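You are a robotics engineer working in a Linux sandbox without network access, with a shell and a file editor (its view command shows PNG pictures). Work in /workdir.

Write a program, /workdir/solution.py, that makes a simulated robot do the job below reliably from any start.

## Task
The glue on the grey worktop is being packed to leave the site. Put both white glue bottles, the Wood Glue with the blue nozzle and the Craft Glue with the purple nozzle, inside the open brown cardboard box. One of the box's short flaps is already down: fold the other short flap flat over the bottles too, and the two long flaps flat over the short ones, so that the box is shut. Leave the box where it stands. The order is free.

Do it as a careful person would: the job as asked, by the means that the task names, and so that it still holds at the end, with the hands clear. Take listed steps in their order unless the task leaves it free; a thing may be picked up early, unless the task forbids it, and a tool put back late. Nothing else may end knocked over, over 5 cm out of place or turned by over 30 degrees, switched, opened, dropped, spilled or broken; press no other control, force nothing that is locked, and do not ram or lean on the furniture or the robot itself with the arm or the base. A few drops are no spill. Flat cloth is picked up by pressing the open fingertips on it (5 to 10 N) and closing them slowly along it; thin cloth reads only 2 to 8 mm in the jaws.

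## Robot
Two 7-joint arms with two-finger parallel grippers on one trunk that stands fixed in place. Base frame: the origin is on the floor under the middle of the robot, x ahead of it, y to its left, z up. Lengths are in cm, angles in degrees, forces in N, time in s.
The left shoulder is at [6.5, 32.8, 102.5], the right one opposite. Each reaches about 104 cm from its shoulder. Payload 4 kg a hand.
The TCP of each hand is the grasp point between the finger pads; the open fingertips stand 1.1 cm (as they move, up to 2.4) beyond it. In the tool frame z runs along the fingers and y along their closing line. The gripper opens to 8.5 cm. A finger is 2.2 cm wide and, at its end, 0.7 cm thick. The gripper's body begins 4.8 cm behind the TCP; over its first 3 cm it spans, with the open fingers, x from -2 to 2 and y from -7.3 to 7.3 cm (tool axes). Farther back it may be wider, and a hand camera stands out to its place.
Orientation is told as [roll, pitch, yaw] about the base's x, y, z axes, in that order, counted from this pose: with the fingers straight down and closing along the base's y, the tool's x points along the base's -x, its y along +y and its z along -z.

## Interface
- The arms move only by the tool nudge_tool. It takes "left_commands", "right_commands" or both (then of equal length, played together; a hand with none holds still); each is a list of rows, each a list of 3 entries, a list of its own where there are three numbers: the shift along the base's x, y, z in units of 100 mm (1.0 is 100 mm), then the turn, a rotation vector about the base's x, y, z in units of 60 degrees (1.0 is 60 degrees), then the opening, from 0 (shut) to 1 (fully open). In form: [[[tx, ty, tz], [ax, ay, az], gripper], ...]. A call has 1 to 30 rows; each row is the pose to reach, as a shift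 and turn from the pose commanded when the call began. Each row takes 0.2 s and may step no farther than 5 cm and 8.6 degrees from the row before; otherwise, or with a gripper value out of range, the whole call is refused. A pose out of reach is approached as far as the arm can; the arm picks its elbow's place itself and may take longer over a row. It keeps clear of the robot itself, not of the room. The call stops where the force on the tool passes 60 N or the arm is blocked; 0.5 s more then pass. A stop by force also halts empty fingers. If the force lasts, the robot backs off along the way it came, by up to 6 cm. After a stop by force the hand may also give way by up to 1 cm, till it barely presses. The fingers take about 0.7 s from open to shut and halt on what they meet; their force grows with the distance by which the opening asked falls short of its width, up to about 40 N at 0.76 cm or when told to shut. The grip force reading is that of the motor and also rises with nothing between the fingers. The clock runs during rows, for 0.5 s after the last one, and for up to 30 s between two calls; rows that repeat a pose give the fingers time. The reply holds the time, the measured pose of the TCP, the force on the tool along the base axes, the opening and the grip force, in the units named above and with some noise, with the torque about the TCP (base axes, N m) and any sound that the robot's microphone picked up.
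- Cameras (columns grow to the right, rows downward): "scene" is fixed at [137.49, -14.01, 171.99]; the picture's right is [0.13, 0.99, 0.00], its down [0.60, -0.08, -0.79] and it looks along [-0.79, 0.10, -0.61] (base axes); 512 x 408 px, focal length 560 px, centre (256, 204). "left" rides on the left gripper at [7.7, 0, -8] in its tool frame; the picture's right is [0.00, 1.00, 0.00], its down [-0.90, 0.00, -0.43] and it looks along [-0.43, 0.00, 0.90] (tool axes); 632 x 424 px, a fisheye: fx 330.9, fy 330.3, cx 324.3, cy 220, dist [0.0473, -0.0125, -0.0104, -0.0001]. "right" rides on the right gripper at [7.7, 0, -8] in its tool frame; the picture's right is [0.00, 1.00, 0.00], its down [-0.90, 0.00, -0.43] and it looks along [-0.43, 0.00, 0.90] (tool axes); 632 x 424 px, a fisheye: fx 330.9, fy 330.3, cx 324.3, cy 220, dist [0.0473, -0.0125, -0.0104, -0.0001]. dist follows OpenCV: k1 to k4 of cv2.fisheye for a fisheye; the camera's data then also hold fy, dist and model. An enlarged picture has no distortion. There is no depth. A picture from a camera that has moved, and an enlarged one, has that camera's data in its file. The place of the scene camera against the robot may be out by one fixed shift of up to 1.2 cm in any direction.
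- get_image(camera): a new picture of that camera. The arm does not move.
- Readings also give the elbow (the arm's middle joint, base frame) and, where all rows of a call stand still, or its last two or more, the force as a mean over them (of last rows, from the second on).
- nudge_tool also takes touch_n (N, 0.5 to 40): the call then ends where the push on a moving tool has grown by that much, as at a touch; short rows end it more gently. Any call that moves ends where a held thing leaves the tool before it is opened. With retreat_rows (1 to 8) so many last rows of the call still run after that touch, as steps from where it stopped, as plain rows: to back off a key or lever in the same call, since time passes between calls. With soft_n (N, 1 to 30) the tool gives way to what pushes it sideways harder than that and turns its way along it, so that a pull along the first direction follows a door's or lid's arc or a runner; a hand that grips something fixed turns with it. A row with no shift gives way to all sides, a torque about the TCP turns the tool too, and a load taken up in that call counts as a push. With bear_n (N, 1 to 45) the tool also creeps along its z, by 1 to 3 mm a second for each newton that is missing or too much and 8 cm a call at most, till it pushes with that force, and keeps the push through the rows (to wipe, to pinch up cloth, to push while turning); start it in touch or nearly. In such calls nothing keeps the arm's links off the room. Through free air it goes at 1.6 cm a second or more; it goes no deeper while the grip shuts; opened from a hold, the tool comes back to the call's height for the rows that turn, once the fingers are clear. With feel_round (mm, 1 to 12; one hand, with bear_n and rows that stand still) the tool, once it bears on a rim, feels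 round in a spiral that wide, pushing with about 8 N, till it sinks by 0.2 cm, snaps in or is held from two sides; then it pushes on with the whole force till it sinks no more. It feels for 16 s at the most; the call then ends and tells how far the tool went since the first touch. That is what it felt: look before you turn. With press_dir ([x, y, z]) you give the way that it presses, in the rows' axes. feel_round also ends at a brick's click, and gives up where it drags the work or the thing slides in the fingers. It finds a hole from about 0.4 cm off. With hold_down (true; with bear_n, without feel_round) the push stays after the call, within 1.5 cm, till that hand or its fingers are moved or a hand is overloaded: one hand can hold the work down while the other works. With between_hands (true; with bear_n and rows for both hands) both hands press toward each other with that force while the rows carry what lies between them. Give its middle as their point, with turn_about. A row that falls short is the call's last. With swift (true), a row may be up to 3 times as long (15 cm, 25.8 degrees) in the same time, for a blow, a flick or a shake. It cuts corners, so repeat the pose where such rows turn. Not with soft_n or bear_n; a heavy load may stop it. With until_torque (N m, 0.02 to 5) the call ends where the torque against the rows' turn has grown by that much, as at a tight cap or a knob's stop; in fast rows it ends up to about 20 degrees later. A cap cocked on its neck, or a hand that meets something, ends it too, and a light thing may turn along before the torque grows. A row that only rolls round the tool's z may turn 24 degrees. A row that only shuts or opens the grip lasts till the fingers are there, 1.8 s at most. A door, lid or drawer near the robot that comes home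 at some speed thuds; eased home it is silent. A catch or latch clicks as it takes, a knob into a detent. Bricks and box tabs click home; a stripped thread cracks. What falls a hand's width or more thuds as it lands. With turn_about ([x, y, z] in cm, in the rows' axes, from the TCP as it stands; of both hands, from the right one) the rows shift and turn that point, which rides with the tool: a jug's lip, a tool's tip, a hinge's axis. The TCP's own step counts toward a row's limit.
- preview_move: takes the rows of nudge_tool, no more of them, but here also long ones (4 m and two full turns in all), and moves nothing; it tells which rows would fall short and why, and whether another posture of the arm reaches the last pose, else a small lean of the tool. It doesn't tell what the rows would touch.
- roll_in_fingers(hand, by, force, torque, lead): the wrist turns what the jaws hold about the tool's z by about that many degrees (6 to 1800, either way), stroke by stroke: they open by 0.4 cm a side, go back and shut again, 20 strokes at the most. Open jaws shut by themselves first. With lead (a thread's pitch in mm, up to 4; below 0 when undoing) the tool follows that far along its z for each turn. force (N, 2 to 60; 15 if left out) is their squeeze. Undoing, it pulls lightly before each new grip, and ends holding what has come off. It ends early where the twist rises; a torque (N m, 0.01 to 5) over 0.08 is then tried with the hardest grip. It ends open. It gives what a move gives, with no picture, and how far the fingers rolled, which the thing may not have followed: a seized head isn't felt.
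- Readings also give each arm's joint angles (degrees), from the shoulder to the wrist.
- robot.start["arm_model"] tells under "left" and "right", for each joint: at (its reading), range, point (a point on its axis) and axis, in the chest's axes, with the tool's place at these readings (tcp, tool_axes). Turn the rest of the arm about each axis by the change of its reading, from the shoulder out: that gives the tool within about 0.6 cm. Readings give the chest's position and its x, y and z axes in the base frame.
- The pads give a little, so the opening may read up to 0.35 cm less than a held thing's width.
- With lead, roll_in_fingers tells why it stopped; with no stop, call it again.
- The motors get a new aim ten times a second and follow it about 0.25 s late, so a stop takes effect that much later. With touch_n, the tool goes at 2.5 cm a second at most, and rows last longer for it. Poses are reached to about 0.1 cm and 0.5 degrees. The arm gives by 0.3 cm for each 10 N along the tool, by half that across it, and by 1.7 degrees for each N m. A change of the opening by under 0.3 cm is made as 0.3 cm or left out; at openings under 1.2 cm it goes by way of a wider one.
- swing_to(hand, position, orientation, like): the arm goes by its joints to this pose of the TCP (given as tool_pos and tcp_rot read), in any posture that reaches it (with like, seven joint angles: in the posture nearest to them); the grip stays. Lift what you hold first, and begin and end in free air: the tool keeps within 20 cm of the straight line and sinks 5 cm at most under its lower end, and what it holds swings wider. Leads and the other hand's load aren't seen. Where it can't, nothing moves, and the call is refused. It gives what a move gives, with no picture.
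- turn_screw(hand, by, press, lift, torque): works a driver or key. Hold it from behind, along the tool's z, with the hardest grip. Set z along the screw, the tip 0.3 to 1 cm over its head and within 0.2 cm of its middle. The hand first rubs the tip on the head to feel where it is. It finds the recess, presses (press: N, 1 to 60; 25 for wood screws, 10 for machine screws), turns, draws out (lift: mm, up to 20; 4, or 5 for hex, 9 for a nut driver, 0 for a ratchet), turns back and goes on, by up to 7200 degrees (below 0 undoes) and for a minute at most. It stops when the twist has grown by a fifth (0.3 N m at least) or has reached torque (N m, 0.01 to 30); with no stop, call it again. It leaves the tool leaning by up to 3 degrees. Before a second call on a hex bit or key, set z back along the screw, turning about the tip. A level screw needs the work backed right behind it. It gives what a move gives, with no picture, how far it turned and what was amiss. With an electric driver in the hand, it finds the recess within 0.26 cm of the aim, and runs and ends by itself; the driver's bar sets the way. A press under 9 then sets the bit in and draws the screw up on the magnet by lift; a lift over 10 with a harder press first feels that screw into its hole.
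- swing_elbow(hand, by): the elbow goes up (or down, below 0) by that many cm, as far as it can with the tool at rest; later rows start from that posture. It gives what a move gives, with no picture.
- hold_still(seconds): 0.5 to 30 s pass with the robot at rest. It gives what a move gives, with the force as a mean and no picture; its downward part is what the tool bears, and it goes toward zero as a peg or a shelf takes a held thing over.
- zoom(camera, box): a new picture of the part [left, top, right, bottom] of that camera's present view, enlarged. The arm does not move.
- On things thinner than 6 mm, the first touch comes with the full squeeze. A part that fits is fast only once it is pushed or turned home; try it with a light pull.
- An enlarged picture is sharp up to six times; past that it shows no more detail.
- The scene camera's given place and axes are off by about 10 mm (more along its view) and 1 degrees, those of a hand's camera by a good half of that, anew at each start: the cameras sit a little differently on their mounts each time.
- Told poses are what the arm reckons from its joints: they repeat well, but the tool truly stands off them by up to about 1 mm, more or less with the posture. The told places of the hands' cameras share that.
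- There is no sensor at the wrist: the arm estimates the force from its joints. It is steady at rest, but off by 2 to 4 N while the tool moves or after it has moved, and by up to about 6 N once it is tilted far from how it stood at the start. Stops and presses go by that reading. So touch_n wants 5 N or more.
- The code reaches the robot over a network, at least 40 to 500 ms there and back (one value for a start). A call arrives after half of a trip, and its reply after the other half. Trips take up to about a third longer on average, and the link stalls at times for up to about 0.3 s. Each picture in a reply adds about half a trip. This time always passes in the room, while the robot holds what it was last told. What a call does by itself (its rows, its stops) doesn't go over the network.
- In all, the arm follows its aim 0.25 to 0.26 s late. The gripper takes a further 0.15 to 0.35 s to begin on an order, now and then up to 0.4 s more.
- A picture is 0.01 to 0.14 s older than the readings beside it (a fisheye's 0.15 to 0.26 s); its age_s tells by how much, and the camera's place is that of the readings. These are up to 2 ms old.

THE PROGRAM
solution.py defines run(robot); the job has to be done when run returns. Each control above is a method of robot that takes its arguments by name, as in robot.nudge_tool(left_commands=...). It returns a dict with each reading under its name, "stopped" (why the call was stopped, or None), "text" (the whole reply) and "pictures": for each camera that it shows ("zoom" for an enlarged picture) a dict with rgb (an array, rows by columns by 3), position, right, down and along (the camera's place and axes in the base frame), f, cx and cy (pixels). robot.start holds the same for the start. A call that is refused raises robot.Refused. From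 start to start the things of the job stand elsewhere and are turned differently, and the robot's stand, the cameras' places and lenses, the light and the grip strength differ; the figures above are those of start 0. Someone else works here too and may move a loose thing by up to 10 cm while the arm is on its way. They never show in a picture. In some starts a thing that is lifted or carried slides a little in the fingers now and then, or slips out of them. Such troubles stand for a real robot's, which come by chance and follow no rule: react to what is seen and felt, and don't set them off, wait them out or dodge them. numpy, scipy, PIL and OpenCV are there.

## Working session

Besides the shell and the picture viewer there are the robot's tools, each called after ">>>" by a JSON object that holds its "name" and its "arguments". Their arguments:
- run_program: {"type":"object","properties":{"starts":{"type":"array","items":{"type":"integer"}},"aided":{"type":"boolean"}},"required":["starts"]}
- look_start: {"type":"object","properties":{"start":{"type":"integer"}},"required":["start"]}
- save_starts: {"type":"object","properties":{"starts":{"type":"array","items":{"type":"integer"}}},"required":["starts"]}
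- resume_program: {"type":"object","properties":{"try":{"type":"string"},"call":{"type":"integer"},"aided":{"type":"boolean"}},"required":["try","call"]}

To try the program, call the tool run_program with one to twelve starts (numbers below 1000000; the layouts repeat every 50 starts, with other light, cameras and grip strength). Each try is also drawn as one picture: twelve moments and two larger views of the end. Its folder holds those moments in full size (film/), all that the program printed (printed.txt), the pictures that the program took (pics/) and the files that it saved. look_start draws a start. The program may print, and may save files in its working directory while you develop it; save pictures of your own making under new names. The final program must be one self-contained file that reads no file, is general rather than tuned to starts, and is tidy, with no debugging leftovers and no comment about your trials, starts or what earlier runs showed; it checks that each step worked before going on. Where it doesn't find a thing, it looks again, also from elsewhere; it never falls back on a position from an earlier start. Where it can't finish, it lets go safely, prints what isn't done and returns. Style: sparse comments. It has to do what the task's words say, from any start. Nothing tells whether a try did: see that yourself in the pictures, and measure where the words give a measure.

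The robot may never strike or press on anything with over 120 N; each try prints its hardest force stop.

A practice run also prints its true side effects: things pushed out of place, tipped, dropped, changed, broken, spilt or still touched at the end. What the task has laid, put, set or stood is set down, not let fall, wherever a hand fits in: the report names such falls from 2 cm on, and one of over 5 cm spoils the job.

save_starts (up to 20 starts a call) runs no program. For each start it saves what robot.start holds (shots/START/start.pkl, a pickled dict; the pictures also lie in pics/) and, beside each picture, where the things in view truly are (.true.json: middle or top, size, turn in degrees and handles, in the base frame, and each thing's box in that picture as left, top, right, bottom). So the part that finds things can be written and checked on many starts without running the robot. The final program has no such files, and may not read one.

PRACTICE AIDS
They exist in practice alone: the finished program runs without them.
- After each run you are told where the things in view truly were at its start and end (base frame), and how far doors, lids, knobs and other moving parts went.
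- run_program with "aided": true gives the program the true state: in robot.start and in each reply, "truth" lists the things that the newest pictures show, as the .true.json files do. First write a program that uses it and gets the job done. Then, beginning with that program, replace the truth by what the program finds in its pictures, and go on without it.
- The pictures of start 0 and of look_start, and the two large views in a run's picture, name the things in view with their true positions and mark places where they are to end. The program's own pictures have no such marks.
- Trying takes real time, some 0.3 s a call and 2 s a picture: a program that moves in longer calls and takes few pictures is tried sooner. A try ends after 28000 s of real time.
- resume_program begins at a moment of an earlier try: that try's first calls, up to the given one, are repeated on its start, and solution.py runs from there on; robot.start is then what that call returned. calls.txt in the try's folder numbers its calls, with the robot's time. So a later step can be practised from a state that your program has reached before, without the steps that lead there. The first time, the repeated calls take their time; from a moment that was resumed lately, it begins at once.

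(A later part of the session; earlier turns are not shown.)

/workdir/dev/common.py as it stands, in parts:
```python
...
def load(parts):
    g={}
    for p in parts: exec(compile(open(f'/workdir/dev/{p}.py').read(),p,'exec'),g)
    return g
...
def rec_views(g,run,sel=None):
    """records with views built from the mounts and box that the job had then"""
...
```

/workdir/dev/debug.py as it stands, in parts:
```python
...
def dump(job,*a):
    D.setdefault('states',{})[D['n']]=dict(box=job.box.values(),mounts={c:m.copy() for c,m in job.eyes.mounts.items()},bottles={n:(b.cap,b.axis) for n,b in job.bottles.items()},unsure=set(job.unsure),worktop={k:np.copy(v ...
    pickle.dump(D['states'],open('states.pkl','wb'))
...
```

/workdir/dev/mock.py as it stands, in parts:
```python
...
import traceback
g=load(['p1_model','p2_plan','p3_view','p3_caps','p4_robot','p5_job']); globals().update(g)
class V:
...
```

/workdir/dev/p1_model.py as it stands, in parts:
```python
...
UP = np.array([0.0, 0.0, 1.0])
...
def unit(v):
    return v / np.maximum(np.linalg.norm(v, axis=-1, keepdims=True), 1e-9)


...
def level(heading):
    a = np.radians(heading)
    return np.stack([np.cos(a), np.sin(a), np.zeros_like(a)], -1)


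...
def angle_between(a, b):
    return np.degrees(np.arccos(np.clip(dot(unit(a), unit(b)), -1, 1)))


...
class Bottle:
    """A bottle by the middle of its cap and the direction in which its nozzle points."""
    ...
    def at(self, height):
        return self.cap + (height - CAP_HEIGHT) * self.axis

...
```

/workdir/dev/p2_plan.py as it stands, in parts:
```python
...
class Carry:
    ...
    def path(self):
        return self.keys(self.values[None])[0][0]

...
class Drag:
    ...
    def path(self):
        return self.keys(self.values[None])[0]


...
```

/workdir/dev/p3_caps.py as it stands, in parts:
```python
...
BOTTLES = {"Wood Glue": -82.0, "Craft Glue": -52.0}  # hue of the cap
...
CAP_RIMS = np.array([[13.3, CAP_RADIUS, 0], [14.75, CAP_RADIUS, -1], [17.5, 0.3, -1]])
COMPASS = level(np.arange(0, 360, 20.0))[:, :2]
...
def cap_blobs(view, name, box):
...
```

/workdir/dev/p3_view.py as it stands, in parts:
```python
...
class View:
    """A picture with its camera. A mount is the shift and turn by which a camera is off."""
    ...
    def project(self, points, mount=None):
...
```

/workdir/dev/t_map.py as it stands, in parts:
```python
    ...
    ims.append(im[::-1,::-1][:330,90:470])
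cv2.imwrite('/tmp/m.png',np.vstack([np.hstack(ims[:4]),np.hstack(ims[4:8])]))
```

>>> {"name": "run_program", "arguments": {"starts": [101,103,105,109,113,116,120,131], "aided": true}}

```text
start 101: the program ran to its end; ended at 1006 s after 394 calls; force stops 0; side effects: none; picture: runs/016_start101/film.png
truly, at the start (base frame, cm): glue bottle middle [79.4, 36.6, 98.7], turned -167.0 degrees; cardboard box middle [73.3, 3.7, 101.3], turned -10.0 degrees; glue bottle middle [91.9, -23.3, 98.7], turned -138.0 degrees; cardboard box right flap middle [95.1, 0.0, 118.7], turned to 30.1 degrees (shut -90.0, open 60.0); cardboard box back flap middle [76.4, 22.0, 118.0], turned to 45.2 degrees (shut -90.0, open 60.0); cardboard box front flap middle [70.2, -14.6, 118.0], turned to 45.2 degrees (shut -90.0, open 60.0); cardboard box left flap middle [61.6, 5.7, 112.7], turned to -90.0 degrees (shut -90.0, open 60.0)
truly, at the end (base frame, cm): cardboard box middle [73.3, 3.7, 101.3], turned -9.0 degrees; cardboard box right flap middle [85.0, 1.8, 112.7], turned to -90.0 degrees (shut -90.0, open 60.0); cardboard box back flap middle [74.4, 10.5, 113.2], turned to -90.0 degrees (shut -90.0, open 60.0); cardboard box front flap middle [72.2, -3.1, 113.2], turned to -90.0 degrees (shut -90.0, open 60.0)
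truly, parts that move: cardboard box right flap turns from -90 (shut) to 60 (open) degrees: 30.1 at the start, -90 to 30.2 on the way, -90 at the end; cardboard box back flap turns from -90 (shut) to 60 (open) degrees: 45.2 at the start, -90 to 45.8 on the way, -90 at the end; cardboard box front flap turns from -90 (shut) to 60 (open) degrees: 45.2 at the start, -90 to 60 on the way, -90 at the end; cardboard box left flap turns from -90 (shut) to 60 (open) degrees: -90 at the start, -90 to -90 on the way, -90 at the end; cordless glue gun trigger slides from 0 (shut) to 16 (open) mm: -0 at the start, -0 to -0 on the way, -0 at the end; sealant gun trigger slides from 0 (shut) to 28 (open) mm: -0 at the start, -0 to -0 on the way, -0 at the end; sealant gun rod slides from 0 (shut) to 135 (open) mm: 0 at the start, 0 to 0 on the way, 0 at the end; cordless brad nailer safety nose slides from 0 (shut) to 8 (open) mm: -0 at the start, -0 to -0 on the way, -0 at the end
Both bottles are in the box and it is shut.
1006s/2924s Wl:3/0.50 | FALL W [-6 27 36] | located Wood Glue True [88.6 19.6 92.2][ 84 -53 -12] | Wl-DRAG:1/0.32 | located Wood Glue True [70.3 31.7 91.9][ 84 -54 -11] | Wl-up-STAGE:3/0.70 | Wl:3/0.51 | Cr:4/0.57 | FALL C [ 20 -30  10] | located Craft Glue True [ 98.1 -42.8  92.5][ 57 -81 -16] | Cr-DRAG:3/0.71 | located Craft Glue True [ 71.2 -26.4  91.9][ 70 -71  -6] | Cr-up-STAGE:3/0.43 | Cr:3/0.60 | f2l>58:0.00 | f0r*>-20:0.70 | TROUBLE right arm: no clear way call 344 | f0r*>-20:0.70 | f0r>-90:0.43 | f2r>-90:0.06 | f1l>-90:0.20

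start 103: the program ran to its end; ended at 753 s after 325 calls; force stops 0; side effects: none; picture: runs/016_start103/film.png
truly, at the start (base frame, cm): glue bottle middle [92.9, 34.2, 98.7], turned -70.0 degrees; cardboard box middle [71.0, 2.6, 101.3], turned -87.0 degrees; glue bottle middle [95.5, -41.9, 98.7], turned 41.0 degrees; cardboard box right flap middle [72.3, -19.5, 118.7], turned to 30.1 degrees (shut -90.0, open 60.0); cardboard box back flap middle [89.5, 3.7, 118.0], turned to 45.2 degrees (shut -90.0, open 60.0); cardboard box front flap middle [52.5, 1.5, 118.0], turned to 45.2 degrees (shut -90.0, open 60.0); cardboard box left flap middle [70.3, 14.4, 112.7], turned to -90.0 degrees (shut -90.0, open 60.0)
truly, at the end (base frame, cm): cardboard box middle [71.0, 2.6, 101.3], turned -87.0 degrees; cardboard box right flap middle [71.7, -9.2, 112.7], turned to -90.0 degrees (shut -90.0, open 60.0); cardboard box back flap middle [77.9, 3.0, 113.2], turned to -90.0 degrees (shut -90.0, open 60.0); cardboard box front flap middle [64.1, 2.2, 113.2], turned to -90.0 degrees (shut -90.0, open 60.0); cardboard box left flap middle [70.3, 14.4, 112.7], turned to -90.0 degrees (shut -90.0, open 60.0)
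truly, parts that move: cardboard box right flap turns from -90 (shut) to 60 (open) degrees: 30.1 at the start, -90 to 30.1 on the way, -90 at the end; cardboard box back flap turns from -90 (shut) to 60 (open) degrees: 45.2 at the start, -90 to 45.7 on the way, -90 at the end; cardboard box front flap turns from -90 (shut) to 60 (open) degrees: 45.2 at the start, -90 to 45.4 on the way, -90 at the end; cardboard box left flap turns from -90 (shut) to 60 (open) degrees: -90 at the start, -90 to -90 on the way, -90 at the end; cordless brad nailer safety nose slides from 0 (shut) to 8 (open) mm: -0 at the start, -0 to -0 on the way, -0 at the end; cordless glue gun trigger slides from 0 (shut) to 16 (open) mm: -0 at the start, -0 to -0 on the way, -0 at the end; cordless glue gun switch slides from 0 (shut) to 12 (open) mm: 0 at the start, 0 to 0 on the way, 0 at the end; cordless brad nailer trigger slides from 0 (shut) to 7 (open) mm: -0 at the start, -0 to -0 on the way, -0 at the end
Both bottles are in the box and it is shut.
753s/2338s Wl:2/0.70 | FALL W [-29  13  19] | located Wood Glue True [97.8 39.1 91.7][ 93  36 -10] | Wl-DRAG:3/0.24 | located Wood Glue True [73.8 33.4 92.1][ 95  31 -11] | Wl-up-STAGE:5/0.75 | Wl:2/0.38 | Cr:5/0.74 | FALL C [41 11 31] | located Craft Glue True [104.1 -37.4  91.9][ 98  14 -10] | Cr-DRAG:3/0.36 | located Craft Glue True [ 76.7 -28.4  92.1][ 97  20 -16] | Cr-DRAG:0/0.03 | SHORT [ 63.8 -34.8  93.3  58.7  34.8  -0.9] [ 63.9 -34.9  96.4  58.3  34.9  -0.9] [ -2.3  38.8  28.4  87.4 -58.3  67.5 113.2] | located Craft Glue True [ 77.8 -37.7  91.5][ 98  14 -17] | Cr-DRAG:0/0.00 | located Craft Glue True [ 73.7 -35.4  91.6][ 98  14 -17] | Cr-up-STAGE:10/0.92 | GONE C [ 74.2 -37.3 103.8][  4  -2 100] pic 100 | FALL C [40  0  0] | Cr:3/0.48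 | f0r>-90:0.02 | f2l>-90:0.02 | f1l>-90:0.69

start 105: the program ran to its end; ended at 719 s after 294 calls; force stops 0; side effects: glue bottle was let fall 3 cm into its place; picture: runs/016_start105/film.png
truly, at the start (base frame, cm): glue bottle middle [69.2, 28.7, 98.7], turned -108.0 degrees; cardboard box middle [73.0, 5.0, 101.3], turned 180.0 degrees; glue bottle middle [66.4, -48.8, 98.7], turned -169.0 degrees; cardboard box right flap middle [50.9, 5.0, 118.7], turned to 30.1 degrees (shut -90.0, open 60.0); cardboard box back flap middle [73.0, -13.5, 118.0], turned to 45.2 degrees (shut -90.0, open 60.0); cardboard box front flap middle [73.0, 23.5, 118.0], turned to 45.2 degrees (shut -90.0, open 60.0)
truly, at the end (base frame, cm): glue bottle middle [74.0, -1.8, 99.3], turned 154.0 degrees; cardboard box middle [73.0, 4.9, 101.4], turned 180.0 degrees; cardboard box right flap middle [61.2, 5.0, 112.8], turned to -90.0 degrees (shut -90.0, open 60.0); cardboard box back flap middle [73.0, -13.6, 118.0], turned to 45.7 degrees (shut -90.0, open 60.0); cardboard box front flap middle [73.0, 11.8, 113.2], turned to -90.0 degrees (shut -90.0, open 60.0)
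truly, parts that move: cardboard box right flap turns from -90 (shut) to 60 (open) degrees: 30.1 at the start, -90 to 30.1 on the way, -90 at the end; cardboard box back flap turns from -90 (shut) to 60 (open) degrees: 45.2 at the start, 45.2 to 45.7 on the way, 45.7 at the end; cardboard box front flap turns from -90 (shut) to 60 (open) degrees: 45.2 at the start, -90 to 45.5 on the way, -90 at the end; cardboard box left flap turns from -90 (shut) to 60 (open) degrees: -90 at the start, -90 to -90 on the way, -90 at the end; sealant gun trigger slides from 0 (shut) to 28 (open) mm: -0 at the start, -0 to -0 on the way, -0 at the end; cordless glue gun trigger slides from 0 (shut) to 16 (open) mm: -0 at the start, -0 to -0 on the way, -0 at the end; sealant gun rod slides from 0 (shut) to 135 (open) mm: 0 at the start, 0 to 0 on the way, 0 at the end; cordless glue gun switch slides from 0 (shut) to 12 (open) mm: 0 at the start, 0 to 0 on the way, 0 at the end
Both bottles are in the box and it is shut.
719s/2239s Wl:6/0.95 | FALL W [  6 -26  10] | located Wood Glue True [81.2 21.3 91.9][ 83 -53 -18] | Wl-DRAG:0/0.16 | located Wood Glue True [71.9 29.5 92.3][ 85 -50 -16] | Wl-DRAG:0/0.02 | located Wood Glue True [69.9 34.9 91.9][ 88 -44 -17] | Wl-up-STAGE:12/0.77 | STOP stopped in row 4 (left hand): the held thing left the tool; the commanded pose is now the measured one call 116 | FALL W [ 15 -37   7] | located Wood Glue True [70.8 36.7 91.8][ 87 -46 -18] | Wl-up-STAGE:7/0.46 | STOP stopped in row 3 (left hand): the held thing left the tool; the commanded pose is now the measured one call 136 | FALL W [ 15 -38   8] | located Wood Glue True [70.4 37.3 91.4][ 89 -43 -16] | Wl-up-STAGE:8/0.68 | STOP stopped in row 19 (left hand): the held thing left the tool; the commanded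 pose is now the measured one call 157 | FALL W [ 19 -51  19] | located Wood Glue True [61.7 45.3 91.8][ 57 -81 -10] | Wl-up-STAGE:10/0.87 | Wl:3/0.56 | Cr:3/0.28 | GONE C [ 69.5   8.2 107.7] pic 101 | FALL C [ 3 -3  4] | f0l>-90:0.00 | BOX 1 [ 73.    5.  180.  -90.   46.1  45.6 -90. ] > [ 73.    5.  180.  -90.  -89.9  46.1 -90. ] true [73.0, 4.9] 180.0 [-90.0, 45.5, 45.5] | f2l>-90:0.10

start 109: the program ran to its end; ended at 516 s after 273 calls; force stops 0; side effects: none; picture: runs/016_start109/film.png
truly, at the start (base frame, cm): glue bottle middle [57.6, 45.5, 98.7], turned -75.0 degrees; cardboard box middle [69.2, 8.9, 101.3], turned -99.0 degrees; glue bottle middle [75.7, -48.2, 98.7], turned 37.0 degrees; cardboard box right flap middle [65.6, -12.9, 118.7], turned to 30.1 degrees (shut -90.0, open 60.0); cardboard box back flap middle [87.5, 5.9, 118.0], turned to 45.2 degrees (shut -90.0, open 60.0); cardboard box front flap middle [50.9, 11.9, 118.0], turned to 45.2 degrees (shut -90.0, open 60.0)
truly, at the end (base frame, cm): glue bottle middle [74.1, -4.0, 99.3], turned -1.0 degrees; cardboard box middle [69.2, 8.9, 101.3], turned -99.0 degrees; cardboard box right flap middle [67.3, -2.8, 112.7], turned to -90.0 degrees (shut -90.0, open 60.0); cardboard box back flap middle [76.0, 7.8, 113.2], turned to -90.0 degrees (shut -90.0, open 60.0); cardboard box front flap middle [62.4, 10.0, 113.2], turned to -90.0 degrees (shut -90.0, open 60.0); cardboard box left flap middle [71.1, 20.6, 112.7], turned to -90.0 degrees (shut -90.0, open 60.0)
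truly, parts that move: cardboard box right flap turns from -90 (shut) to 60 (open) degrees: 30.1 at the start, -90 to 30.1 on the way, -90 at the end; cardboard box back flap turns from -90 (shut) to 60 (open) degrees: 45.2 at the start, -90 to 45.6 on the way, -90 at the end; cardboard box front flap turns from -90 (shut) to 60 (open) degrees: 45.2 at the start, -90 to 45.5 on the way, -90 at the end; cardboard box left flap turns from -90 (shut) to 60 (open) degrees: -90 at the start, -90 to -90 on the way, -90 at the end; cordless glue gun trigger slides from 0 (shut) to 16 (open) mm: -0 at the start, -0 to -0 on the way, -0 at the end; sealant gun trigger slides from 0 (shut) to 28 (open) mm: -0 at the start, -0 to -0 on the way, -0 at the end; sealant gun rod slides from 0 (shut) to 135 (open) mm: 0 at the start, 0 to 0 on the way, 0 at the end; moisture meter switch slides from 0 (shut) to 12 (open) mm: 0 at the start, 0 to 0 on the way, 0 at the end
Both bottles are in the box and it is shut.
516s/1612s Wl:2/0.28 | STOP stopped in row 4 (left hand): the held thing left the tool; the commanded pose is now the measured one call 57 | FALL W [-29  -6  23] | located Wood Glue True [52.1 38.  92.2][-99 -13  -1] | Wl-up-STAGE:3/0.29 | GONE W [ 62.7  43.4 103.9][ 9 -8 99] pic 41 | FALL W [-34 -14   0] | Wl:2/0.33 | STOP stopped in row 3 (left hand): the held thing left the tool; the commanded pose is now the measured one call 119 | TROUBLE the Wood Glue was gripped badly call 120 | GONE W [ 63.2  43.1 106.5] pic 51 | FALL W [-33 -12   2] | Wl:2/0.33 | STOP stopped in row 7 (left hand): the held thing left the tool; the commanded pose is now the measured one call 146 | FALL W [-31 -10  11] | Wl:2/0.19 | Cr:3/0.37 | FALL C [55 15  5] | Cr:3/0.36 | f0r>-90:0.00 | f2r>-90:0.02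 | f1r>-90:0.65

start 113: the program ran to its end; ended at 608 s after 258 calls; force stops 0; side effects: glue bottle was dropped, not set down; glue bottle was let fall 37 cm into its place; picture: runs/016_start113/film.png
truly, at the start (base frame, cm): glue bottle middle [89.2, 43.9, 98.7], turned 138.0 degrees; cardboard box middle [78.0, 5.0, 101.3], turned 180.0 degrees; glue bottle middle [64.6, -27.7, 98.7], turned 176.0 degrees; cardboard box right flap middle [55.9, 5.0, 118.7], turned to 30.1 degrees (shut -90.0, open 60.0); cardboard box back flap middle [78.0, -13.5, 118.0], turned to 45.2 degrees (shut -90.0, open 60.0); cardboard box front flap middle [78.0, 23.5, 118.0], turned to 45.2 degrees (shut -90.0, open 60.0)
truly, at the end (base frame, cm): cardboard box middle [78.0, 5.1, 101.3], turned 180.0 degrees; cardboard box right flap middle [66.1, 5.1, 112.7], turned to -90.0 degrees (shut -90.0, open 60.0); cardboard box back flap middle [78.0, -1.8, 113.2], turned to -90.0 degrees (shut -90.0, open 60.0); cardboard box front flap middle [78.0, 12.0, 113.2], turned to -90.0 degrees (shut -90.0, open 60.0)
truly, parts that move: cardboard box right flap turns from -90 (shut) to 60 (open) degrees: 30.1 at the start, -90 to 30.2 on the way, -90 at the end; cardboard box back flap turns from -90 (shut) to 60 (open) degrees: 45.2 at the start, -90 to 59.9 on the way, -90 at the end; cardboard box front flap turns from -90 (shut) to 60 (open) degrees: 45.2 at the start, -90 to 51.7 on the way, -90 at the end; cordless glue gun trigger slides from 0 (shut) to 16 (open) mm: -0 at the start, -0 to -0 on the way, -0 at the end; cordless glue gun switch slides from 0 (shut) to 12 (open) mm: 0 at the start, 0 to 0 on the way, 0 at the end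; cardboard box left flap turns from -90 (shut) to 60 (open) degrees: -90 at the start, -90 to -90 on the way, -90 at the end; cordless brad nailer safety nose slides from 0 (shut) to 8 (open) mm: -0 at the start, -0 to -0 on the way, -0 at the end; sealant gun rod slides from 0 (shut) to 135 (open) mm: 0 at the start, 0 to 0 on the way, 0 at the end
Both bottles are in the box and it is shut.
608s/1866s Wl:3/0.62 | FALL W [  6 -27  36] | located Wood Glue True [90.4 26.  91.9][ 86 -50 -10] | Wl-DRAG:1/0.08 | located Wood Glue True [70.4 31.  91.8][ 84 -52 -15] | Wl-up-STAGE:15/0.96 | GONE W [ 74.3  35.4 104. ][  4   4 100] pic 45 | FALL W [  4 -30   0] | Wl:3/0.67 | Cr:3/0.37 | FALL C [11 14 32] | BOX 1 [ 78.1   5.  180.   30.   45.1  45.3 -90. ] > [ 78.1   5.2 179.8  31.1  59.7  49.7 -90. ] true [78.0, 5.1] 180.0 [30.2, 59.7, 51.3] | located Craft Glue True [76.9 10.5 92.2][ 98 -17 -12] | f0l>-90:0.01 | f1r>-90:0.55 | f2l>-90:0.10

start 116: the program ran to its end; ended at 1445 s after 497 calls; force stops 0; side effects: none; picture: runs/016_start116/film.png
truly, at the start (base frame, cm): glue bottle middle [89.5, 29.9, 98.7], turned 159.0 degrees; cardboard box middle [68.3, 8.6, 101.3], turned 88.0 degrees; glue bottle middle [84.3, -40.4, 98.7], turned 100.0 degrees; cardboard box right flap middle [69.0, 30.7, 118.7], turned to 30.1 degrees (shut -90.0, open 60.0); cardboard box back flap middle [49.8, 9.2, 118.0], turned to 45.2 degrees (shut -90.0, open 60.0); cardboard box front flap middle [86.8, 8.0, 118.0], turned to 45.2 degrees (shut -90.0, open 60.0); cardboard box left flap middle [67.9, -3.2, 112.7], turned to -90.0 degrees (shut -90.0, open 60.0)
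truly, at the end (base frame, cm): glue bottle middle [75.2, 7.3, 99.3], turned 67.0 degrees; cardboard box middle [68.3, 8.6, 101.3], turned 88.0 degrees; cardboard box right flap middle [68.7, 20.4, 112.7], turned to -90.0 degrees (shut -90.0, open 60.0); cardboard box back flap middle [61.4, 8.8, 113.2], turned to -90.0 degrees (shut -90.0, open 60.0); cardboard box front flap middle [75.2, 8.4, 113.2], turned to -90.0 degrees (shut -90.0, open 60.0)
truly, parts that move: cardboard box right flap turns from -90 (shut) to 60 (open) degrees: 30.1 at the start, -90 to 30.1 on the way, -90 at the end; cardboard box back flap turns from -90 (shut) to 60 (open) degrees: 45.2 at the start, -90 to 45.4 on the way, -90 at the end; cardboard box front flap turns from -90 (shut) to 60 (open) degrees: 45.2 at the start, -90 to 45.5 on the way, -90 at the end; cardboard box left flap turns from -90 (shut) to 60 (open) degrees: -90 at the start, -90 to -90 on the way, -90 at the end; cordless brad nailer safety nose slides from 0 (shut) to 8 (open) mm: -0 at the start, -0 to -0 on the way, -0 at the end; cordless glue gun trigger slides from 0 (shut) to 16 (open) mm: -0 at the start, -0 to -0 on the way, -0 at the end; sealant gun trigger slides from 0 (shut) to 28 (open) mm: -0 at the start, -0 to -0 on the way, -0 at the end; sealant gun rod slides from 0 (shut) to 135 (open) mm: 0 at the start, 0 to 0 on the way, 0 at the end
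Both bottles are in the box and it is shut.
1445s/4445s Wl-STAGE:2/0.75 | Wl:3/0.48 | FALL W [ 34 -12   6] | located Wood Glue True [86.1 57.3 92.1][ 32  94 -10] | Wl-DRAG:5/0.71 | located Wood Glue True [76.8 43.7 92.3][45 89 -7] | Wl-up-STAGE:5/0.75 | Wl:3/0.36 | Cr:2/0.29 | FALL C [-28  -5  22] | located Craft Glue True [ 87.8 -13.6  92.1][ 93  34 -13] | Cr-DRAG:1/0.01 | located Craft Glue True [ 71.2 -22.4  91.9][94 32 -9] | Cr-DRAG:0/0.04 | located Craft Glue True [ 70.8 -28.2  92.7][ 95  29 -15] | Cr-DRAG:0/0.09 | located Craft Glue True [ 70.7 -22.2  92.1][ 92  35 -15] | Cr-DRAG:0/0.02 | located Craft Glue True [ 70.8 -27.9  91.5][ 94  31 -13] | Cr-DRAG:0/0.05 | located Craft Glue True [ 71.1 -33.5  91.7][ 96  23 -12] | Cr-DRAG:0/0.02 | located Craft Glue True [ 70.7 -27.5  91.7][ 94  30 -13] | Cr-DRAG:0/0.04 | located Craft Glue True [ 70.8 -33.1  92.1][ 95  29 -14] | Cr-DRAG:0/0.02 | located Craft Glue True [ 70.8 -32.9  92. ][ 94  30 -13] | Cr-DRAG:0/0.02 | SHORT [ 62.4 -28.6  95.6 -59.9  35.   -0.7] [ 62.4 -28.7  96.6 -59.5  35.   -0.4] [   1.8   40.5  -35.8   84.1   60.6   75.2 -114.4] | located Craft Glue True [ 70.9 -33.   91.7][ 94  31 -10] | Cr-DRAG:0/0.02 | located Craft Glue True [ 70.7 -27.6  91.9][ 93  33 -13] | Cr-DRAG:0/0.02 | located Craft Glue True [ 70.6 -27.6  91.7][ 92  36 -16] | Cr-DRAG:0/0.02 | located Craft Glue True [ 70.4 -33.   92. ][ 93  34 -13] | Cr-DRAG:0/0.02 | SHORT [ 62.3 -29.1  95.6 -55.8  35.1  -0.1] [ 62.4 -29.1  96.6 -56.   34.9  -0.3] [  -3.2   40.9  -42.8   87.2   65.3   75.1 -114.6] | located Craft Glue True [ 70.4 -32.9  92. ][ 92  37 -13] | Cr-up-STAGE:31/0.90 | GONE C [ 66.9  41.3 103.8][ -4  -3 100] pic 171 | FALL C [33  1  0] | Cl:3/0.42 | f0l>-90:0.01 | f1r>-90:0.02 | f2r>-90:0.68

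start 120: the program ran to its end; ended at 700 s after 305 calls; force stops 0; side effects: glue bottle was dropped, not set down; glue bottle was let fall 25 cm into its place; picture: runs/016_start120/film.png
truly, at the start (base frame, cm): glue bottle middle [69.4, 54.3, 98.7], turned -143.0 degrees; cardboard box middle [66.6, 23.0, 101.3], turned -92.0 degrees; glue bottle middle [64.6, -50.0, 98.7], turned 3.0 degrees; cardboard box right flap middle [65.9, 0.9, 118.7], turned to 30.1 degrees (shut -90.0, open 60.0); cardboard box back flap middle [85.1, 22.5, 118.0], turned to 45.2 degrees (shut -90.0, open 60.0); cardboard box front flap middle [48.1, 23.5, 118.0], turned to 45.2 degrees (shut -90.0, open 60.0)
truly, at the end (base frame, cm): cardboard box middle [66.4, 22.9, 101.3], turned -92.0 degrees; cardboard box right flap middle [66.0, 11.1, 112.7], turned to -90.0 degrees (shut -90.0, open 60.0); cardboard box back flap middle [73.3, 22.7, 113.2], turned to -90.0 degrees (shut -90.0, open 60.0); cardboard box front flap middle [59.5, 23.1, 113.2], turned to -90.0 degrees (shut -90.0, open 60.0); cardboard box left flap middle [66.8, 34.7, 112.7], turned to -90.0 degrees (shut -90.0, open 60.0)
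truly, parts that move: cardboard box right flap turns from -90 (shut) to 60 (open) degrees: 30.1 at the start, -90 to 30.1 on the way, -90 at the end; cardboard box back flap turns from -90 (shut) to 60 (open) degrees: 45.2 at the start, -90 to 45.7 on the way, -90 at the end; cardboard box front flap turns from -90 (shut) to 60 (open) degrees: 45.2 at the start, -90 to 45.5 on the way, -90 at the end; cardboard box left flap turns from -90 (shut) to 60 (open) degrees: -90 at the start, -90 to -90 on the way, -90 at the end; cordless brad nailer safety nose slides from 0 (shut) to 8 (open) mm: -0 at the start, -0 to -0 on the way, -0 at the end; cordless glue gun trigger slides from 0 (shut) to 16 (open) mm: -0 at the start, -0 to -0 on the way, -0 at the end; cordless glue gun switch slides from 0 (shut) to 12 (open) mm: 0 at the start, 0 to 0 on the way, 0 at the end; cordless brad nailer trigger slides from 0 (shut) to 7 (open) mm: -0 at the start, -0 to -0 on the way, -0 at the end
Both bottles are in the box and it is shut.
699s/2018s Wl:2/0.16 | FALL W [ 6  1 20] | located Wood Glue False [ 67.6  17.4 104.6] | Cr:6/0.69 | STOP stopped in row 3 (right hand): the held thing left the tool; the commanded pose is now the measured one call 131 | TROUBLE the Craft Glue was gripped badly call 132 | GONE C [ 64.6 -50.5 106.6] pic 64 | FALL C [74  0  3] | Cr:6/0.70 | STOP stopped in row 3 (right hand): the held thing left the tool; the commanded pose is now the measured one call 155 | TROUBLE the Craft Glue was gripped badly call 156 | GONE C [ 64.8 -50.4 106.6] pic 74 | FALL C [73  0  3] | Cr:6/0.72 | FALL C [65  0  9] | located Craft Glue True [ 62.6 -26.1  92.1][-18  98   0] | Cr-up-STAGE:1/0.12 | Cl:5/0.70 | STOP stopped in row 4 (left hand): the held thing left the tool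; the commanded pose is now the measured one call 229 | FALL C [46 -5  7] | Cl:5/0.70 | f0r>-90:0.01 | f2l>-90:0.01 | f1r>-90:0.68

start 131: the program ran to its end; ended at 767 s after 295 calls; force stops 0; side effects: none; picture: runs/016_start131/film.png
truly, at the start (base frame, cm): glue bottle middle [63.2, 26.6, 98.7], turned -75.0 degrees; cardboard box middle [83.0, 5.0, 101.3], turned 180.0 degrees; glue bottle middle [74.4, -21.6, 98.7], turned 148.0 degrees; cardboard box right flap middle [60.9, 5.0, 118.7], turned to 30.1 degrees (shut -90.0, open 60.0); cardboard box back flap middle [83.0, -13.5, 118.0], turned to 45.2 degrees (shut -90.0, open 60.0); cardboard box front flap middle [83.0, 23.5, 118.0], turned to 45.2 degrees (shut -90.0, open 60.0)
truly, at the end (base frame, cm): cardboard box middle [83.0, 4.8, 101.3], turned -180.0 degrees; cardboard box right flap middle [71.2, 4.8, 112.7], turned to -90.0 degrees (shut -90.0, open 60.0); cardboard box back flap middle [83.1, -2.1, 113.2], turned to -90.0 degrees (shut -90.0, open 60.0); cardboard box front flap middle [83.0, 11.7, 113.2], turned to -90.0 degrees (shut -90.0, open 60.0)
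truly, parts that move: cardboard box right flap turns from -90 (shut) to 60 (open) degrees: 30.1 at the start, -90 to 30.1 on the way, -90 at the end; cardboard box back flap turns from -90 (shut) to 60 (open) degrees: 45.2 at the start, -90 to 45.4 on the way, -90 at the end; cardboard box front flap turns from -90 (shut) to 60 (open) degrees: 45.2 at the start, -90 to 45.7 on the way, -90 at the end; cardboard box left flap turns from -90 (shut) to 60 (open) degrees: -90 at the start, -90 to -90 on the way, -90 at the end; sealant gun trigger slides from 0 (shut) to 28 (open) mm: -0 at the start, -0 to -0 on the way, -0 at the end; sealant gun rod slides from 0 (shut) to 135 (open) mm: 0 at the start, 0 to 0 on the way, 0 at the end; cordless glue gun trigger slides from 0 (shut) to 16 (open) mm: -0 at the start, -0 to -0 on the way, -0 at the end; cordless glue gun switch slides from 0 (shut) to 12 (open) mm: 0 at the start, 0 to 0 on the way, 0 at the end
Both bottles are in the box and it is shut.
766s/2310s Wl:9/0.72 | FALL W [ 23 -22  18] | located Wood Glue True [76.5 26.6 91.9][ 99   5 -14] | Wl-DRAG:7/0.65 | located Wood Glue True [72.2 24.5 91.8][ 99   4 -12] | Wl-DRAG:0/0.10 | located Wood Glue True [72.5 35.5 91.5][ 98  11 -16] | Wl-up-STAGE:5/0.71 | STOP stopped in row 5 (left hand): the force on the tool changed by as much as was asked; the commanded pose now li call 115 | TROUBLE left arm: stopped in row 5 (left hand): the force on the tool changed by as much as was asked; the commanded pose now lies on the row's line, as far along as the tool got call 115 | located Wood Glue True [78.  43.2 91.7][ 97  20 -16] | Wl-DRAG:0/0.00 | SHORT [63.3 37.  96.6 14.5 24.8 -0. ] [63.1 36.9 97.7 14.7 24.2  0.5] [  1.8  24.8   4.2  95.7   6.2  35.5 -17.1] | located Wood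 Glue True [73.5 39.9 92.2][ 97  19 -15] | Wl-up-STAGE:8/0.77 | GONE W [ 74.6  40.8 104.1][  5  -5 100] pic 69 | FALL W [  9 -36   0] | Wl:4/0.69 | Cr:4/0.70 | FALL C [ 9 36 14] | Cr:4/0.71 | f0l>-90:0.02 | f1r>-90:0.53 | f2l>-90:0.52
```

```bash
cd /workdir/runs/016_start105; grep -v "sight. *$" log.txt | cut -c1-215 | sed -n '12,200p' | grep -v "^\[[0-9]*\] box"
```

```text
[77]  keys call 41 [[ 69  29 105 -50  46   0] [ 69  29 108 -50  46   0] [ 58  40 140 -30  63   0] [ 56  12 143 -41  51   0] [ 62   3 125 -57  42   0] [ 64   1 108 -88  45   0] [ 64   1 106 -88  45   0]]
[95]   sight W 1 pic 19 1.8[ 69.1  28.8 104. ] 0.3[100.9  14.7  93. ][-93  37  -7] err[-0.1  0.1  0.1] tilt0/0 yaw-108.0/0
[98]   sight W 1 pic 20 1.8[ 69.1  28.7 104. ] 0.3[101.3  14.8  92.7][-92  38  -5] err[-0.1  0.   0. ] tilt0/0 yaw-108.0/0
[100]   sight W 1 pic 21 1.8[ 69.1  28.8 104. ] err[-0.1  0.1  0. ] tilt0/0 yaw-108.0/0
[102]  grip 2.90 call 50
[110]  grip 0.00 call 56
[110] FORCED
[113] FALL W [  6 -26  10]
[113] left W [ 66.9  30.9 104. ] packed False
[117]   sight W 1 pic 25 0.1[80.9 21.8 92.5][ 94 -33   0] err[-0.3 -0.9  0.4] tilt90/90 yaw-123.0/-19
[122]   sight W 2 pic 28 0.0[80.8 21.6 92.5][ 85 -44 -28] err[ 0.  -0.5  1.9] tilt90/106 yaw-123.0/-28
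[122]   sight W 1 pic 28 0.2[80.9 21.8 92.5][ 90 -44   0] err[-0.1 -0.3  0.4] tilt90/90 yaw-123.0/-26
[128]   sight W 2 pic 31 1.2[81.2 21.3 91.9][ 85 -50 -18] 0.2[99.1 15.5 94.8][-89  45  -7] err[ 0.4 -0.5  0.7] tilt90/100 yaw-123.0/-31
[128]   trued [81.2 21.3 91.9][ 83 -53 -18] err[ 0.5 -0.4  0.7] tilt90/100 yaw-123.0/-33
[128] located Wood Glue True [81.2 21.3 91.9][ 83 -53 -18]
[133] Wl-DRAG:0/0.16
[133]  keys call 72 [[ 72  31 107 -60  40  -9] [ 74  26 101 -60  40  -9] [ 74  26  97 -60  40  -9] [ 63  36  98 -62  36 -11] [ 63  36 101 -62  36 -11]]
[164]  grip 0.00 call 73
[169]   sight W 3 pic 33 1.9[80.6 21.8 92.8][ 84 -51 -20] err[-0.1  0.   1.8] tilt90/102 yaw-123.0/-31
[169]   trued [80.6 21.8 92.8][ 82 -54 -20] err[-0.   0.2  1.8] tilt90/101 yaw-123.0/-33
[180]  lowered to -1.96 w 0.00
[192]   sight W 1 pic 35 0.2[71.9 29.8 92.4][ 85 -53   0] err[-0.   0.2  0.3] tilt90/90 yaw-122.0/-32
[197]   sight W 2 pic 38 1.2[71.9 29.5 92.3][ 85 -50 -16] err[-0.  -0.3  1. ] tilt90/99 yaw-122.0/-31
[197]   trued [71.9 29.5 92.3][ 85 -50 -16] err[-0.  -0.3  1. ] tilt90/99 yaw-122.0/-31
[197] located Wood Glue True [71.9 29.5 92.3][ 85 -50 -16]
[201] Wl-DRAG:0/0.02
[201]  keys call 90 [[ 62  38 108 -57  36   0] [ 65  34 101 -57  36   0] [ 65  34  98 -57  36   0] [ 62  40  98 -56  35   0] [ 62  40 101 -56  35   0]]
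[201]  grip 0.00 call 90
[234]   sight W 3 pic 40 2.3[72.  29.5 92.1][ 85 -51 -15] err[ 0.1 -0.2  0.8] tilt90/99 yaw-122.0/-31
[234]   trued [72.  29.5 92.1][ 84 -53 -15] err[ 0.1 -0.1  0.7] tilt90/99 yaw-122.0/-32
[245]  lowered to -0.71 w 0.00
[253]   sight W 1 pic 42 0.2[69.6 35.2 92.4][ 86 -51  -1] err[-0.1  0.1  0.3] tilt90/90 yaw-121.0/-30
[258]   sight W 2 pic 45 1.3[69.9 34.9 91.9][ 87 -46 -17] 0.1[101.7  14.6  92.4][-90  43  -1] err[ 0.1 -0.4  0.7] tilt90/100 yaw-121.0/-28
[258]   trued [69.9 34.9 91.9][ 88 -44 -17] err[ 0.  -0.4  0.7] tilt90/100 yaw-121.0/-27
[258] located Wood Glue True [69.9 34.9 91.9][ 88 -44 -17]
[262] Wl-up-STAGE:12/0.77
[262]  keys call 106 [[ 64  38  93 102   7 129] [ 64  38  95 102   7 129] [ 62  47 118  79  23 129] [ 63  47 132  33  60   0] [ 60  49 131  45  81   0] [ 68  41 100  44  93   0] [ 68  41  97  44  93   0]]
[279]   sight W 3 pic 47 2.7[69.4 35.  92.8][ 86 -46 -21] 0.1[101.7  14.6  92.4][-90  43  -1] err[-0.4 -0.2  1.9] tilt90/102 yaw-121.0/-28
[279]   trued [69.4 35.  92.8][ 85 -49 -21] err[-0.3 -0.1  1.8] tilt90/102 yaw-121.0/-30
[283]   sight W 4 pic 48 3.9[69.4 35.1 92.8][ 86 -47 -21] 0.1[101.7  14.6  92.4][-90  43  -1] err[-0.3 -0.2  1.8] tilt90/102 yaw-121.0/-29
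[283]   trued [69.4 35.1 92.8][ 85 -48 -21] err[-0.3 -0.1  1.8] tilt90/102 yaw-121.0/-30
[286]   sight W 5 pic 49 5.0[69.4 35.1 92.8][ 86 -47 -21] 0.1[101.7  14.6  92.4][-90  43  -1] err[-0.3 -0.2  1.8] tilt90/102 yaw-121.0/-29
[286]   trued [69.4 35.1 92.8][ 85 -49 -20] err[-0.3 -0.1  1.7] tilt90/102 yaw-121.0/-30
[289]  grip 0.00 call 115
[291] STOP stopped in row 4 (left hand): the held thing left the tool; the commanded pose is now the measured one call 116
[295] FALL W [ 15 -37   7]
[295] left W [ 63.5  38.6 104. ] packed False
[302]   sight W 1 pic 51 0.2[70.5 37.  92.5][ 88 -47   0] err[0.  0.1 0.4] tilt90/90 yaw-118.0/-28
[306]   sight W 2 pic 54 1.0[70.8 36.7 91.8][ 89 -41 -18] err[ 0.2 -0.5  0.7] tilt90/101 yaw-118.0/-25
[306]   trued [70.8 36.7 91.8][ 87 -46 -18] err[ 0.4 -0.2  0.7] tilt90/100 yaw-118.0/-28
[306] located Wood Glue True [70.8 36.7 91.8][ 87 -46 -18]
[310] Wl-up-STAGE:7/0.46
[310]  keys call 127 [[ 65  40  93 118   9 147] [ 65  40  95 118   9 147] [ 56  50 102  67  30 147] [ 67  49 102  33  79   0] [ 74  44 102  22  75   0] [ 77  41 100  30  92   0] [ 77  41  97  30  92   0]]
[327]   sight W 3 pic 56 2.3[70.2 36.8 92.8][ 89 -41 -21] err[-0.3 -0.3  1.9] tilt90/102 yaw-118.0/-25
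[327]   trued [70.2 36.8 92.8][ 87 -46 -21] err[-0.2 -0.1  1.8] tilt90/102 yaw-118.0/-28
[330]   sight W 4 pic 57 3.5[70.2 36.9 92.8][ 88 -42 -21] err[-0.3 -0.2  1.8] tilt90/102 yaw-118.0/-25
[330]   trued [70.2 36.9 92.8][ 87 -45 -20] err[-0.2 -0.1  1.8] tilt90/102 yaw-118.0/-27
[334]   sight W 5 pic 58 3.1[70.2 36.9 92.8][ 88 -42 -21] 2.5[70.3 36.8 92.7][ 88 -43 -20] err[-0.3 -0.2  1.8] tilt90/102 yaw-118.0/-25
[334]   trued [70.2 36.9 92.8][ 87 -45 -21] err[-0.2 -0.1  1.8] tilt90/102 yaw-118.0/-27
[337]  grip 5.87 call 135
[338] STOP stopped in row 3 (left hand): the held thing left the tool; the commanded pose is now the measured one call 136
[342] FALL W [ 15 -38   8]
[342] left W [ 64.1  40.1 104. ] packed False
[349]   sight W 1 pic 60 0.2[69.9 37.6 92.5][ 89 -46   0] err[0.1 0.2 0.4] tilt90/90 yaw-117.0/-27
[353]   sight W 2 pic 63 1.1[70.4 37.3 91.4][ 90 -40 -16] 0.0[101.9  14.7  92.3][-90  43   3] err[ 0.4 -0.4  0.1] tilt90/99 yaw-117.0/-24
[353]   trued [70.4 37.3 91.4][ 89 -43 -16] err[ 0.5 -0.2  0.1] tilt90/99 yaw-117.0/-26
[353] located Wood Glue True [70.4 37.3 91.4][ 89 -43 -16]
[357] Wl-up-STAGE:8/0.68
[357]  keys call 147 [[ 64  40  93 107   9 133] [ 64  40  95 107   9 133] [ 57  49 105  59  32 133] [ 69  45 101  23  77   1] [ 73  42 102  19  75   1] [ 71  38  99  34  92   1] [ 71  38  97  34  92   1]]
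[368]   sight W 3 pic 65 2.5[69.6 37.5 92.8][ 89 -40 -19] 0.0[101.9  14.7  92.3][-90  43   3] err[-0.3 -0.2  1.7] tilt90/101 yaw-117.0/-24
[368]   trued [69.6 37.5 92.8][ 88 -43 -19] err[-0.2 -0.1  1.7] tilt90/101 yaw-117.0/-26
[372]   sight W 4 pic 66 3.7[69.6 37.5 92.7][ 89 -41 -19] 0.0[101.9  14.7  92.3][-90  43   3] err[-0.3 -0.2  1.6] tilt90/101 yaw-117.0/-24
[372]   trued [69.6 37.5 92.7][ 88 -44 -18] err[-0.2 -0.   1.6] tilt90/101 yaw-117.0/-26
[375]   sight W 5 pic 67 3.7[69.6 37.5 92.7][ 89 -41 -19] 2.7[69.6 37.4 92.7][ 89 -41 -18] 0.0[101.9  14.7  92.3][-90  43   3] err[-0.3 -0.2  1.6] tilt90/101 yaw-117.0/-24
[375]   trued [69.6 37.5 92.7][ 88 -44 -18] err[-0.2 -0.   1.6] tilt90/101 yaw-117.0/-26
[378]  grip 5.97 call 155
[384] STOP stopped in row 19 (left hand): the held thing left the tool; the commanded pose is now the measured one call 157
[388] FALL W [ 19 -51  19]
[388] left W [ 56.5  49.8 104. ] packed False
[392]   sight W 1 pic 69  
[397]   sight W 2 pic 72 1.2[61.7 45.3 91.8][ 63 -77 -10] err[-0.4 -0.3  0.3] tilt90/96 yaw-145.0/-51
[397]   trued [61.7 45.3 91.8][ 57 -81 -10] err[-0.1 -0.1  0.3] tilt90/96 yaw-145.0/-55
[397] located Wood Glue True [61.7 45.3 91.8][ 57 -81 -10]
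[401] Wl-up-STAGE:10/0.87
[401]  keys call 168 [[ 58  51  93  46  17 102] [ 58  51  96  46  17 102] [ 54  41 102  15  26 102] [ 56  34 105 -31  47   0] [ 58  37 106 -48  69   0] [ 59  38  99 -61  92   0] [ 59  38  97 -61  92   0]]
[434]   sight W 3 pic 74 2.4[61.5 45.5 92.3][ 59 -80  -6] err[-0.5  0.   0.5] tilt90/93 yaw-145.0/-53
[434]   trued [61.5 45.5 92.3][ 57 -82  -6] err[-0.3  0.1  0.5] tilt90/93 yaw-145.0/-55
[439]   sight W 4 pic 75 3.7[61.5 45.5 92.3][ 58 -81  -4] err[-0.4  0.1  0.4] tilt90/93 yaw-145.0/-54
[439]   trued [61.5 45.5 92.3][ 55 -83  -4] err[-0.2  0.2  0.4] tilt90/93 yaw-145.0/-56
[442]   sight W 5 pic 76 5.0[61.6 45.6 92.2][ 57 -82  -1] err[-0.2  0.2  0.1] tilt90/91 yaw-145.0/-55
[442]   trued [61.6 45.6 92.2][ 57 -82  -1] err[-0.2  0.2  0.1] tilt90/91 yaw-145.0/-55
[445]  grip 6.27 call 176
[465]  lowered to 0.13 w 6.27
[468]   sight W 1 pic 77 1.8[ 59.4  36.8 104. ] 0.3[104.3  10.   92.7][ 89 -45  -1] 0.2[46.2 13.4 91.4][-31  95  -1] err[ 0.1 -0.3  0.1] tilt0/0 yaw-171.0/0
[468] left W [ 59.4  36.8 104. ] packed False
[478] Wl:3/0.56
[478]  keys call 189 [[ 59  37 105   2  35   0] [ 59  37 108   2  35   0] [ 61  42 121   9  35   0] [ 58  31 144  -2  47   0] [ 64   9 130 -27  37   0] [ 74  -1 108 -33  35   0] [ 74  -1 106 -33  35   0]]
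[500]   sight W 1 pic 80 1.8[ 59.   37.2 103.9] err[-0.3  0.1 -0. ] tilt0/0 yaw-171.0/0
[503]   sight W 1 pic 81 1.9[ 59.1  37.1 104. ] err[-0.2  0.   0. ] tilt0/0 yaw-171.0/0
[505]   sight W 1 pic 82 1.9[ 59.1  37.1 104. ] err[-0.2  0.   0. ] tilt0/0 yaw-171.0/0
[507]  grip 2.84 call 198
[546]  lowered to 0.02 w 2.87
[549]   sight W 1 pic 89 1.8[ 73.9  -1.7 104.5] err[-0.1  0.1 -0. ] tilt0/0 yaw154.0/0
[549] left W [ 73.9  -1.7 104.5] packed True
[554] Cr:3/0.28
[554]  keys call 215 [[ 66 -49 105 -16  39   0] [ 66 -49 108 -16  39   0] [ 64 -41 122  -6  38   0] [ 61 -20 144  20  50   0] [ 63  -1 128  46  41   0] [ 69   8 108  59  39   0] [ 69   8 106  59  39   0]]
[562]   sight C 1 pic 92 1.8[ 66.3 -48.9 104. ] err[-0.1 -0.1  0.1] tilt0/0 yaw-169.0/0
[565]   sight C 1 pic 93 1.9[ 66.3 -48.9 104. ] err[-0.1 -0.1  0.1] tilt0/0 yaw-169.0/0
[567]   sight C 1 pic 94 1.9[ 66.3 -48.9 104. ] err[-0.1 -0.1  0.1] tilt0/0 yaw-169.0/0
[569]  grip 2.90 call 224
[605]  grip 1.35 call 237
[605] FORCED
[608]  lowered to 0.55 w 1.35
[612]   sight C 1 pic 101 1.6[ 69.5   8.  104.6] err[ 0.  -0.3 -0. ] tilt0/0 yaw-94.0/0
[612] GONE C [ 69.5   8.2 107.7] pic 101
[612] FALL C [ 3 -3  4]
[612] left C [ 69.6   8.2 104.6] packed True
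[617]   sight C 1 pic 103 0.1[ 72.7  14.4 115.6][-100    5    0] err[ 8.4  5.9 16.2] tilt0/90 yaw-94.0/177
[623]   sight C 2 pic 106 1.7[ 69.4   8.2 104.7] err[-0.1 -0.1  0. ] tilt0/0 yaw-94.0/0
[623] located Craft Glue True [ 69.4   8.2 104.7]
[628] f0l>-90:0.00
[628]  call 252 [ -2.4  11.5 -24.4  45.1   0.7]
[632]  grip 0.00 call 253
[648]  lowered to 0.42 w 0.00
[656] BOX 1 [ 73.    5.  180.  -90.   46.1  45.6 -90. ] > [ 73.    5.  180.  -90.  -89.9  46.1 -90. ] true [73.0, 4.9] 180.0 [-90.0, 45.5, 45.5]
[690] f2l>-90:0.10
[690]  call 282 [  3.2  11.4 -66.2  54.3   9. ]
[690]  grip 0.00 call 282
[711]  lowered to 0.49 w 0.00
```

```bash
cd /workdir/dev; cat > t_lying.py <<'E'
from common import *
g=load(['p1_model','p2_plan','p3_view','p3_caps']); globals().update(g)
def true_lying(r):
    """true lying bottles in a record, matched to the believed ones"""
    out=[]
    for t in r['truth']:
        if t['name']=='glue bottle' and t.get('tilt')==90:
            best=None
            for k in range(4):
                ax=level(t['yaw']+90.*k); B=Bottle(np.array(t['centre'])+5.25*ax,ax)
                for n in BOTTLES:
                    for b in cap_blobs(r['view'],n,r['Box']):
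                        d=np.linalg.norm(np.cross(b.ray,B.at(14.6)-r['view'].eye))
                        if d<1.6 and (best is None or d<best[0]): best=d,n,B,b
            if best: out.append(best[1:])
    return out
if __name__=='__main__':
    data=[]
    for run in sorted(glob.glob('/workdir/runs/016*'))+['012_start73']:
        run=os.path.basename(run)
        R=rec_views(g,run,lambda k,r:r['cam']!='scene' and any(c in r['caller'] for c in('locate','glance')) and any(t['name']=='glue bottle' and t.get('tilt')==90 for t in r['truth']))
        for k,r in R.items():
            for n,B,b in true_lying(r):
                v=r['view']; data.append(dict(run=run,k=k,name=n,cap=B.cap,axis=B.axis,pic=dict(r['pic'],rgb=v.rgb),cam=r['cam'],mounts=v.mounts,spheres=v.robot_spheres,box=r['box'],caller=r['caller']))
        print(run,len(data),flush=True)
    pickle.dump(data,open('/tmp/lying.pkl','wb'))
E
python t_lying.py; cat > /tmp/t.py <<'E'
import sys; sys.path.insert(0,'/workdir/dev')
from common import *
g=load(['p1_model','p2_plan','p3_view','p3_caps']); globals().update(g)
D=pickle.load(open('/tmp/lying.pkl','rb')); tiles=[]
for d in D:
    d['v']=View(d['pic'],d['cam'],d['mounts'],d['spheres']); s=d['cap']-d['v'].eye; d['ang']=angle_between(s,d['axis']); d['dist']=np.linalg.norm(s)
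S=sorted([d for d in D if d['dist']<34],key=lambda d:d['ang']); print(len(S))
for d in [S[int(i)] for i in np.linspace(0,len(S)-1,18)]:
    v=d['v']; B=Bottle(d['cap'],d['axis']); c=v.project(B.at(13.5)); w=int(2600/d['dist']); t=cv2.resize(cv2.getRectSubPix(v.rgb,(w,w),tuple(c.tolist())),(200,200),interpolation=cv2.INTER_CUBIC)
    a=unit(np.cross(B.axis,UP)); b=np.cross(B.axis,a)
    for h,r,_ in CAP_RIMS:
        for p in v.project(B.at(h)+r*(COMPASS[:,:1]*a+COMPASS[:,1:]*b)): cv2.circle(t,tuple(((p-c)*200/w+100).round().astype(int).tolist()),1,(255,0,0),-1)
    cv2.putText(t,'%.0f deg %.0f cm'%(d['ang'],d['dist']),(3,14),0,.5,(255,255,0)); tiles.append(t)
cv2.imwrite('/tmp/m.png',np.vstack([np.hstack(tiles[i:i+6]) for i in range(0,len(tiles),6)])[:,:,::-1])
E
python /tmp/t.py
```

```text
016_start101 32
016_start103 58
016_start105 86
016_start109 90
016_start113 104
016_start116 157
016_start120 177
016_start131 197
012_start73 202
73
```

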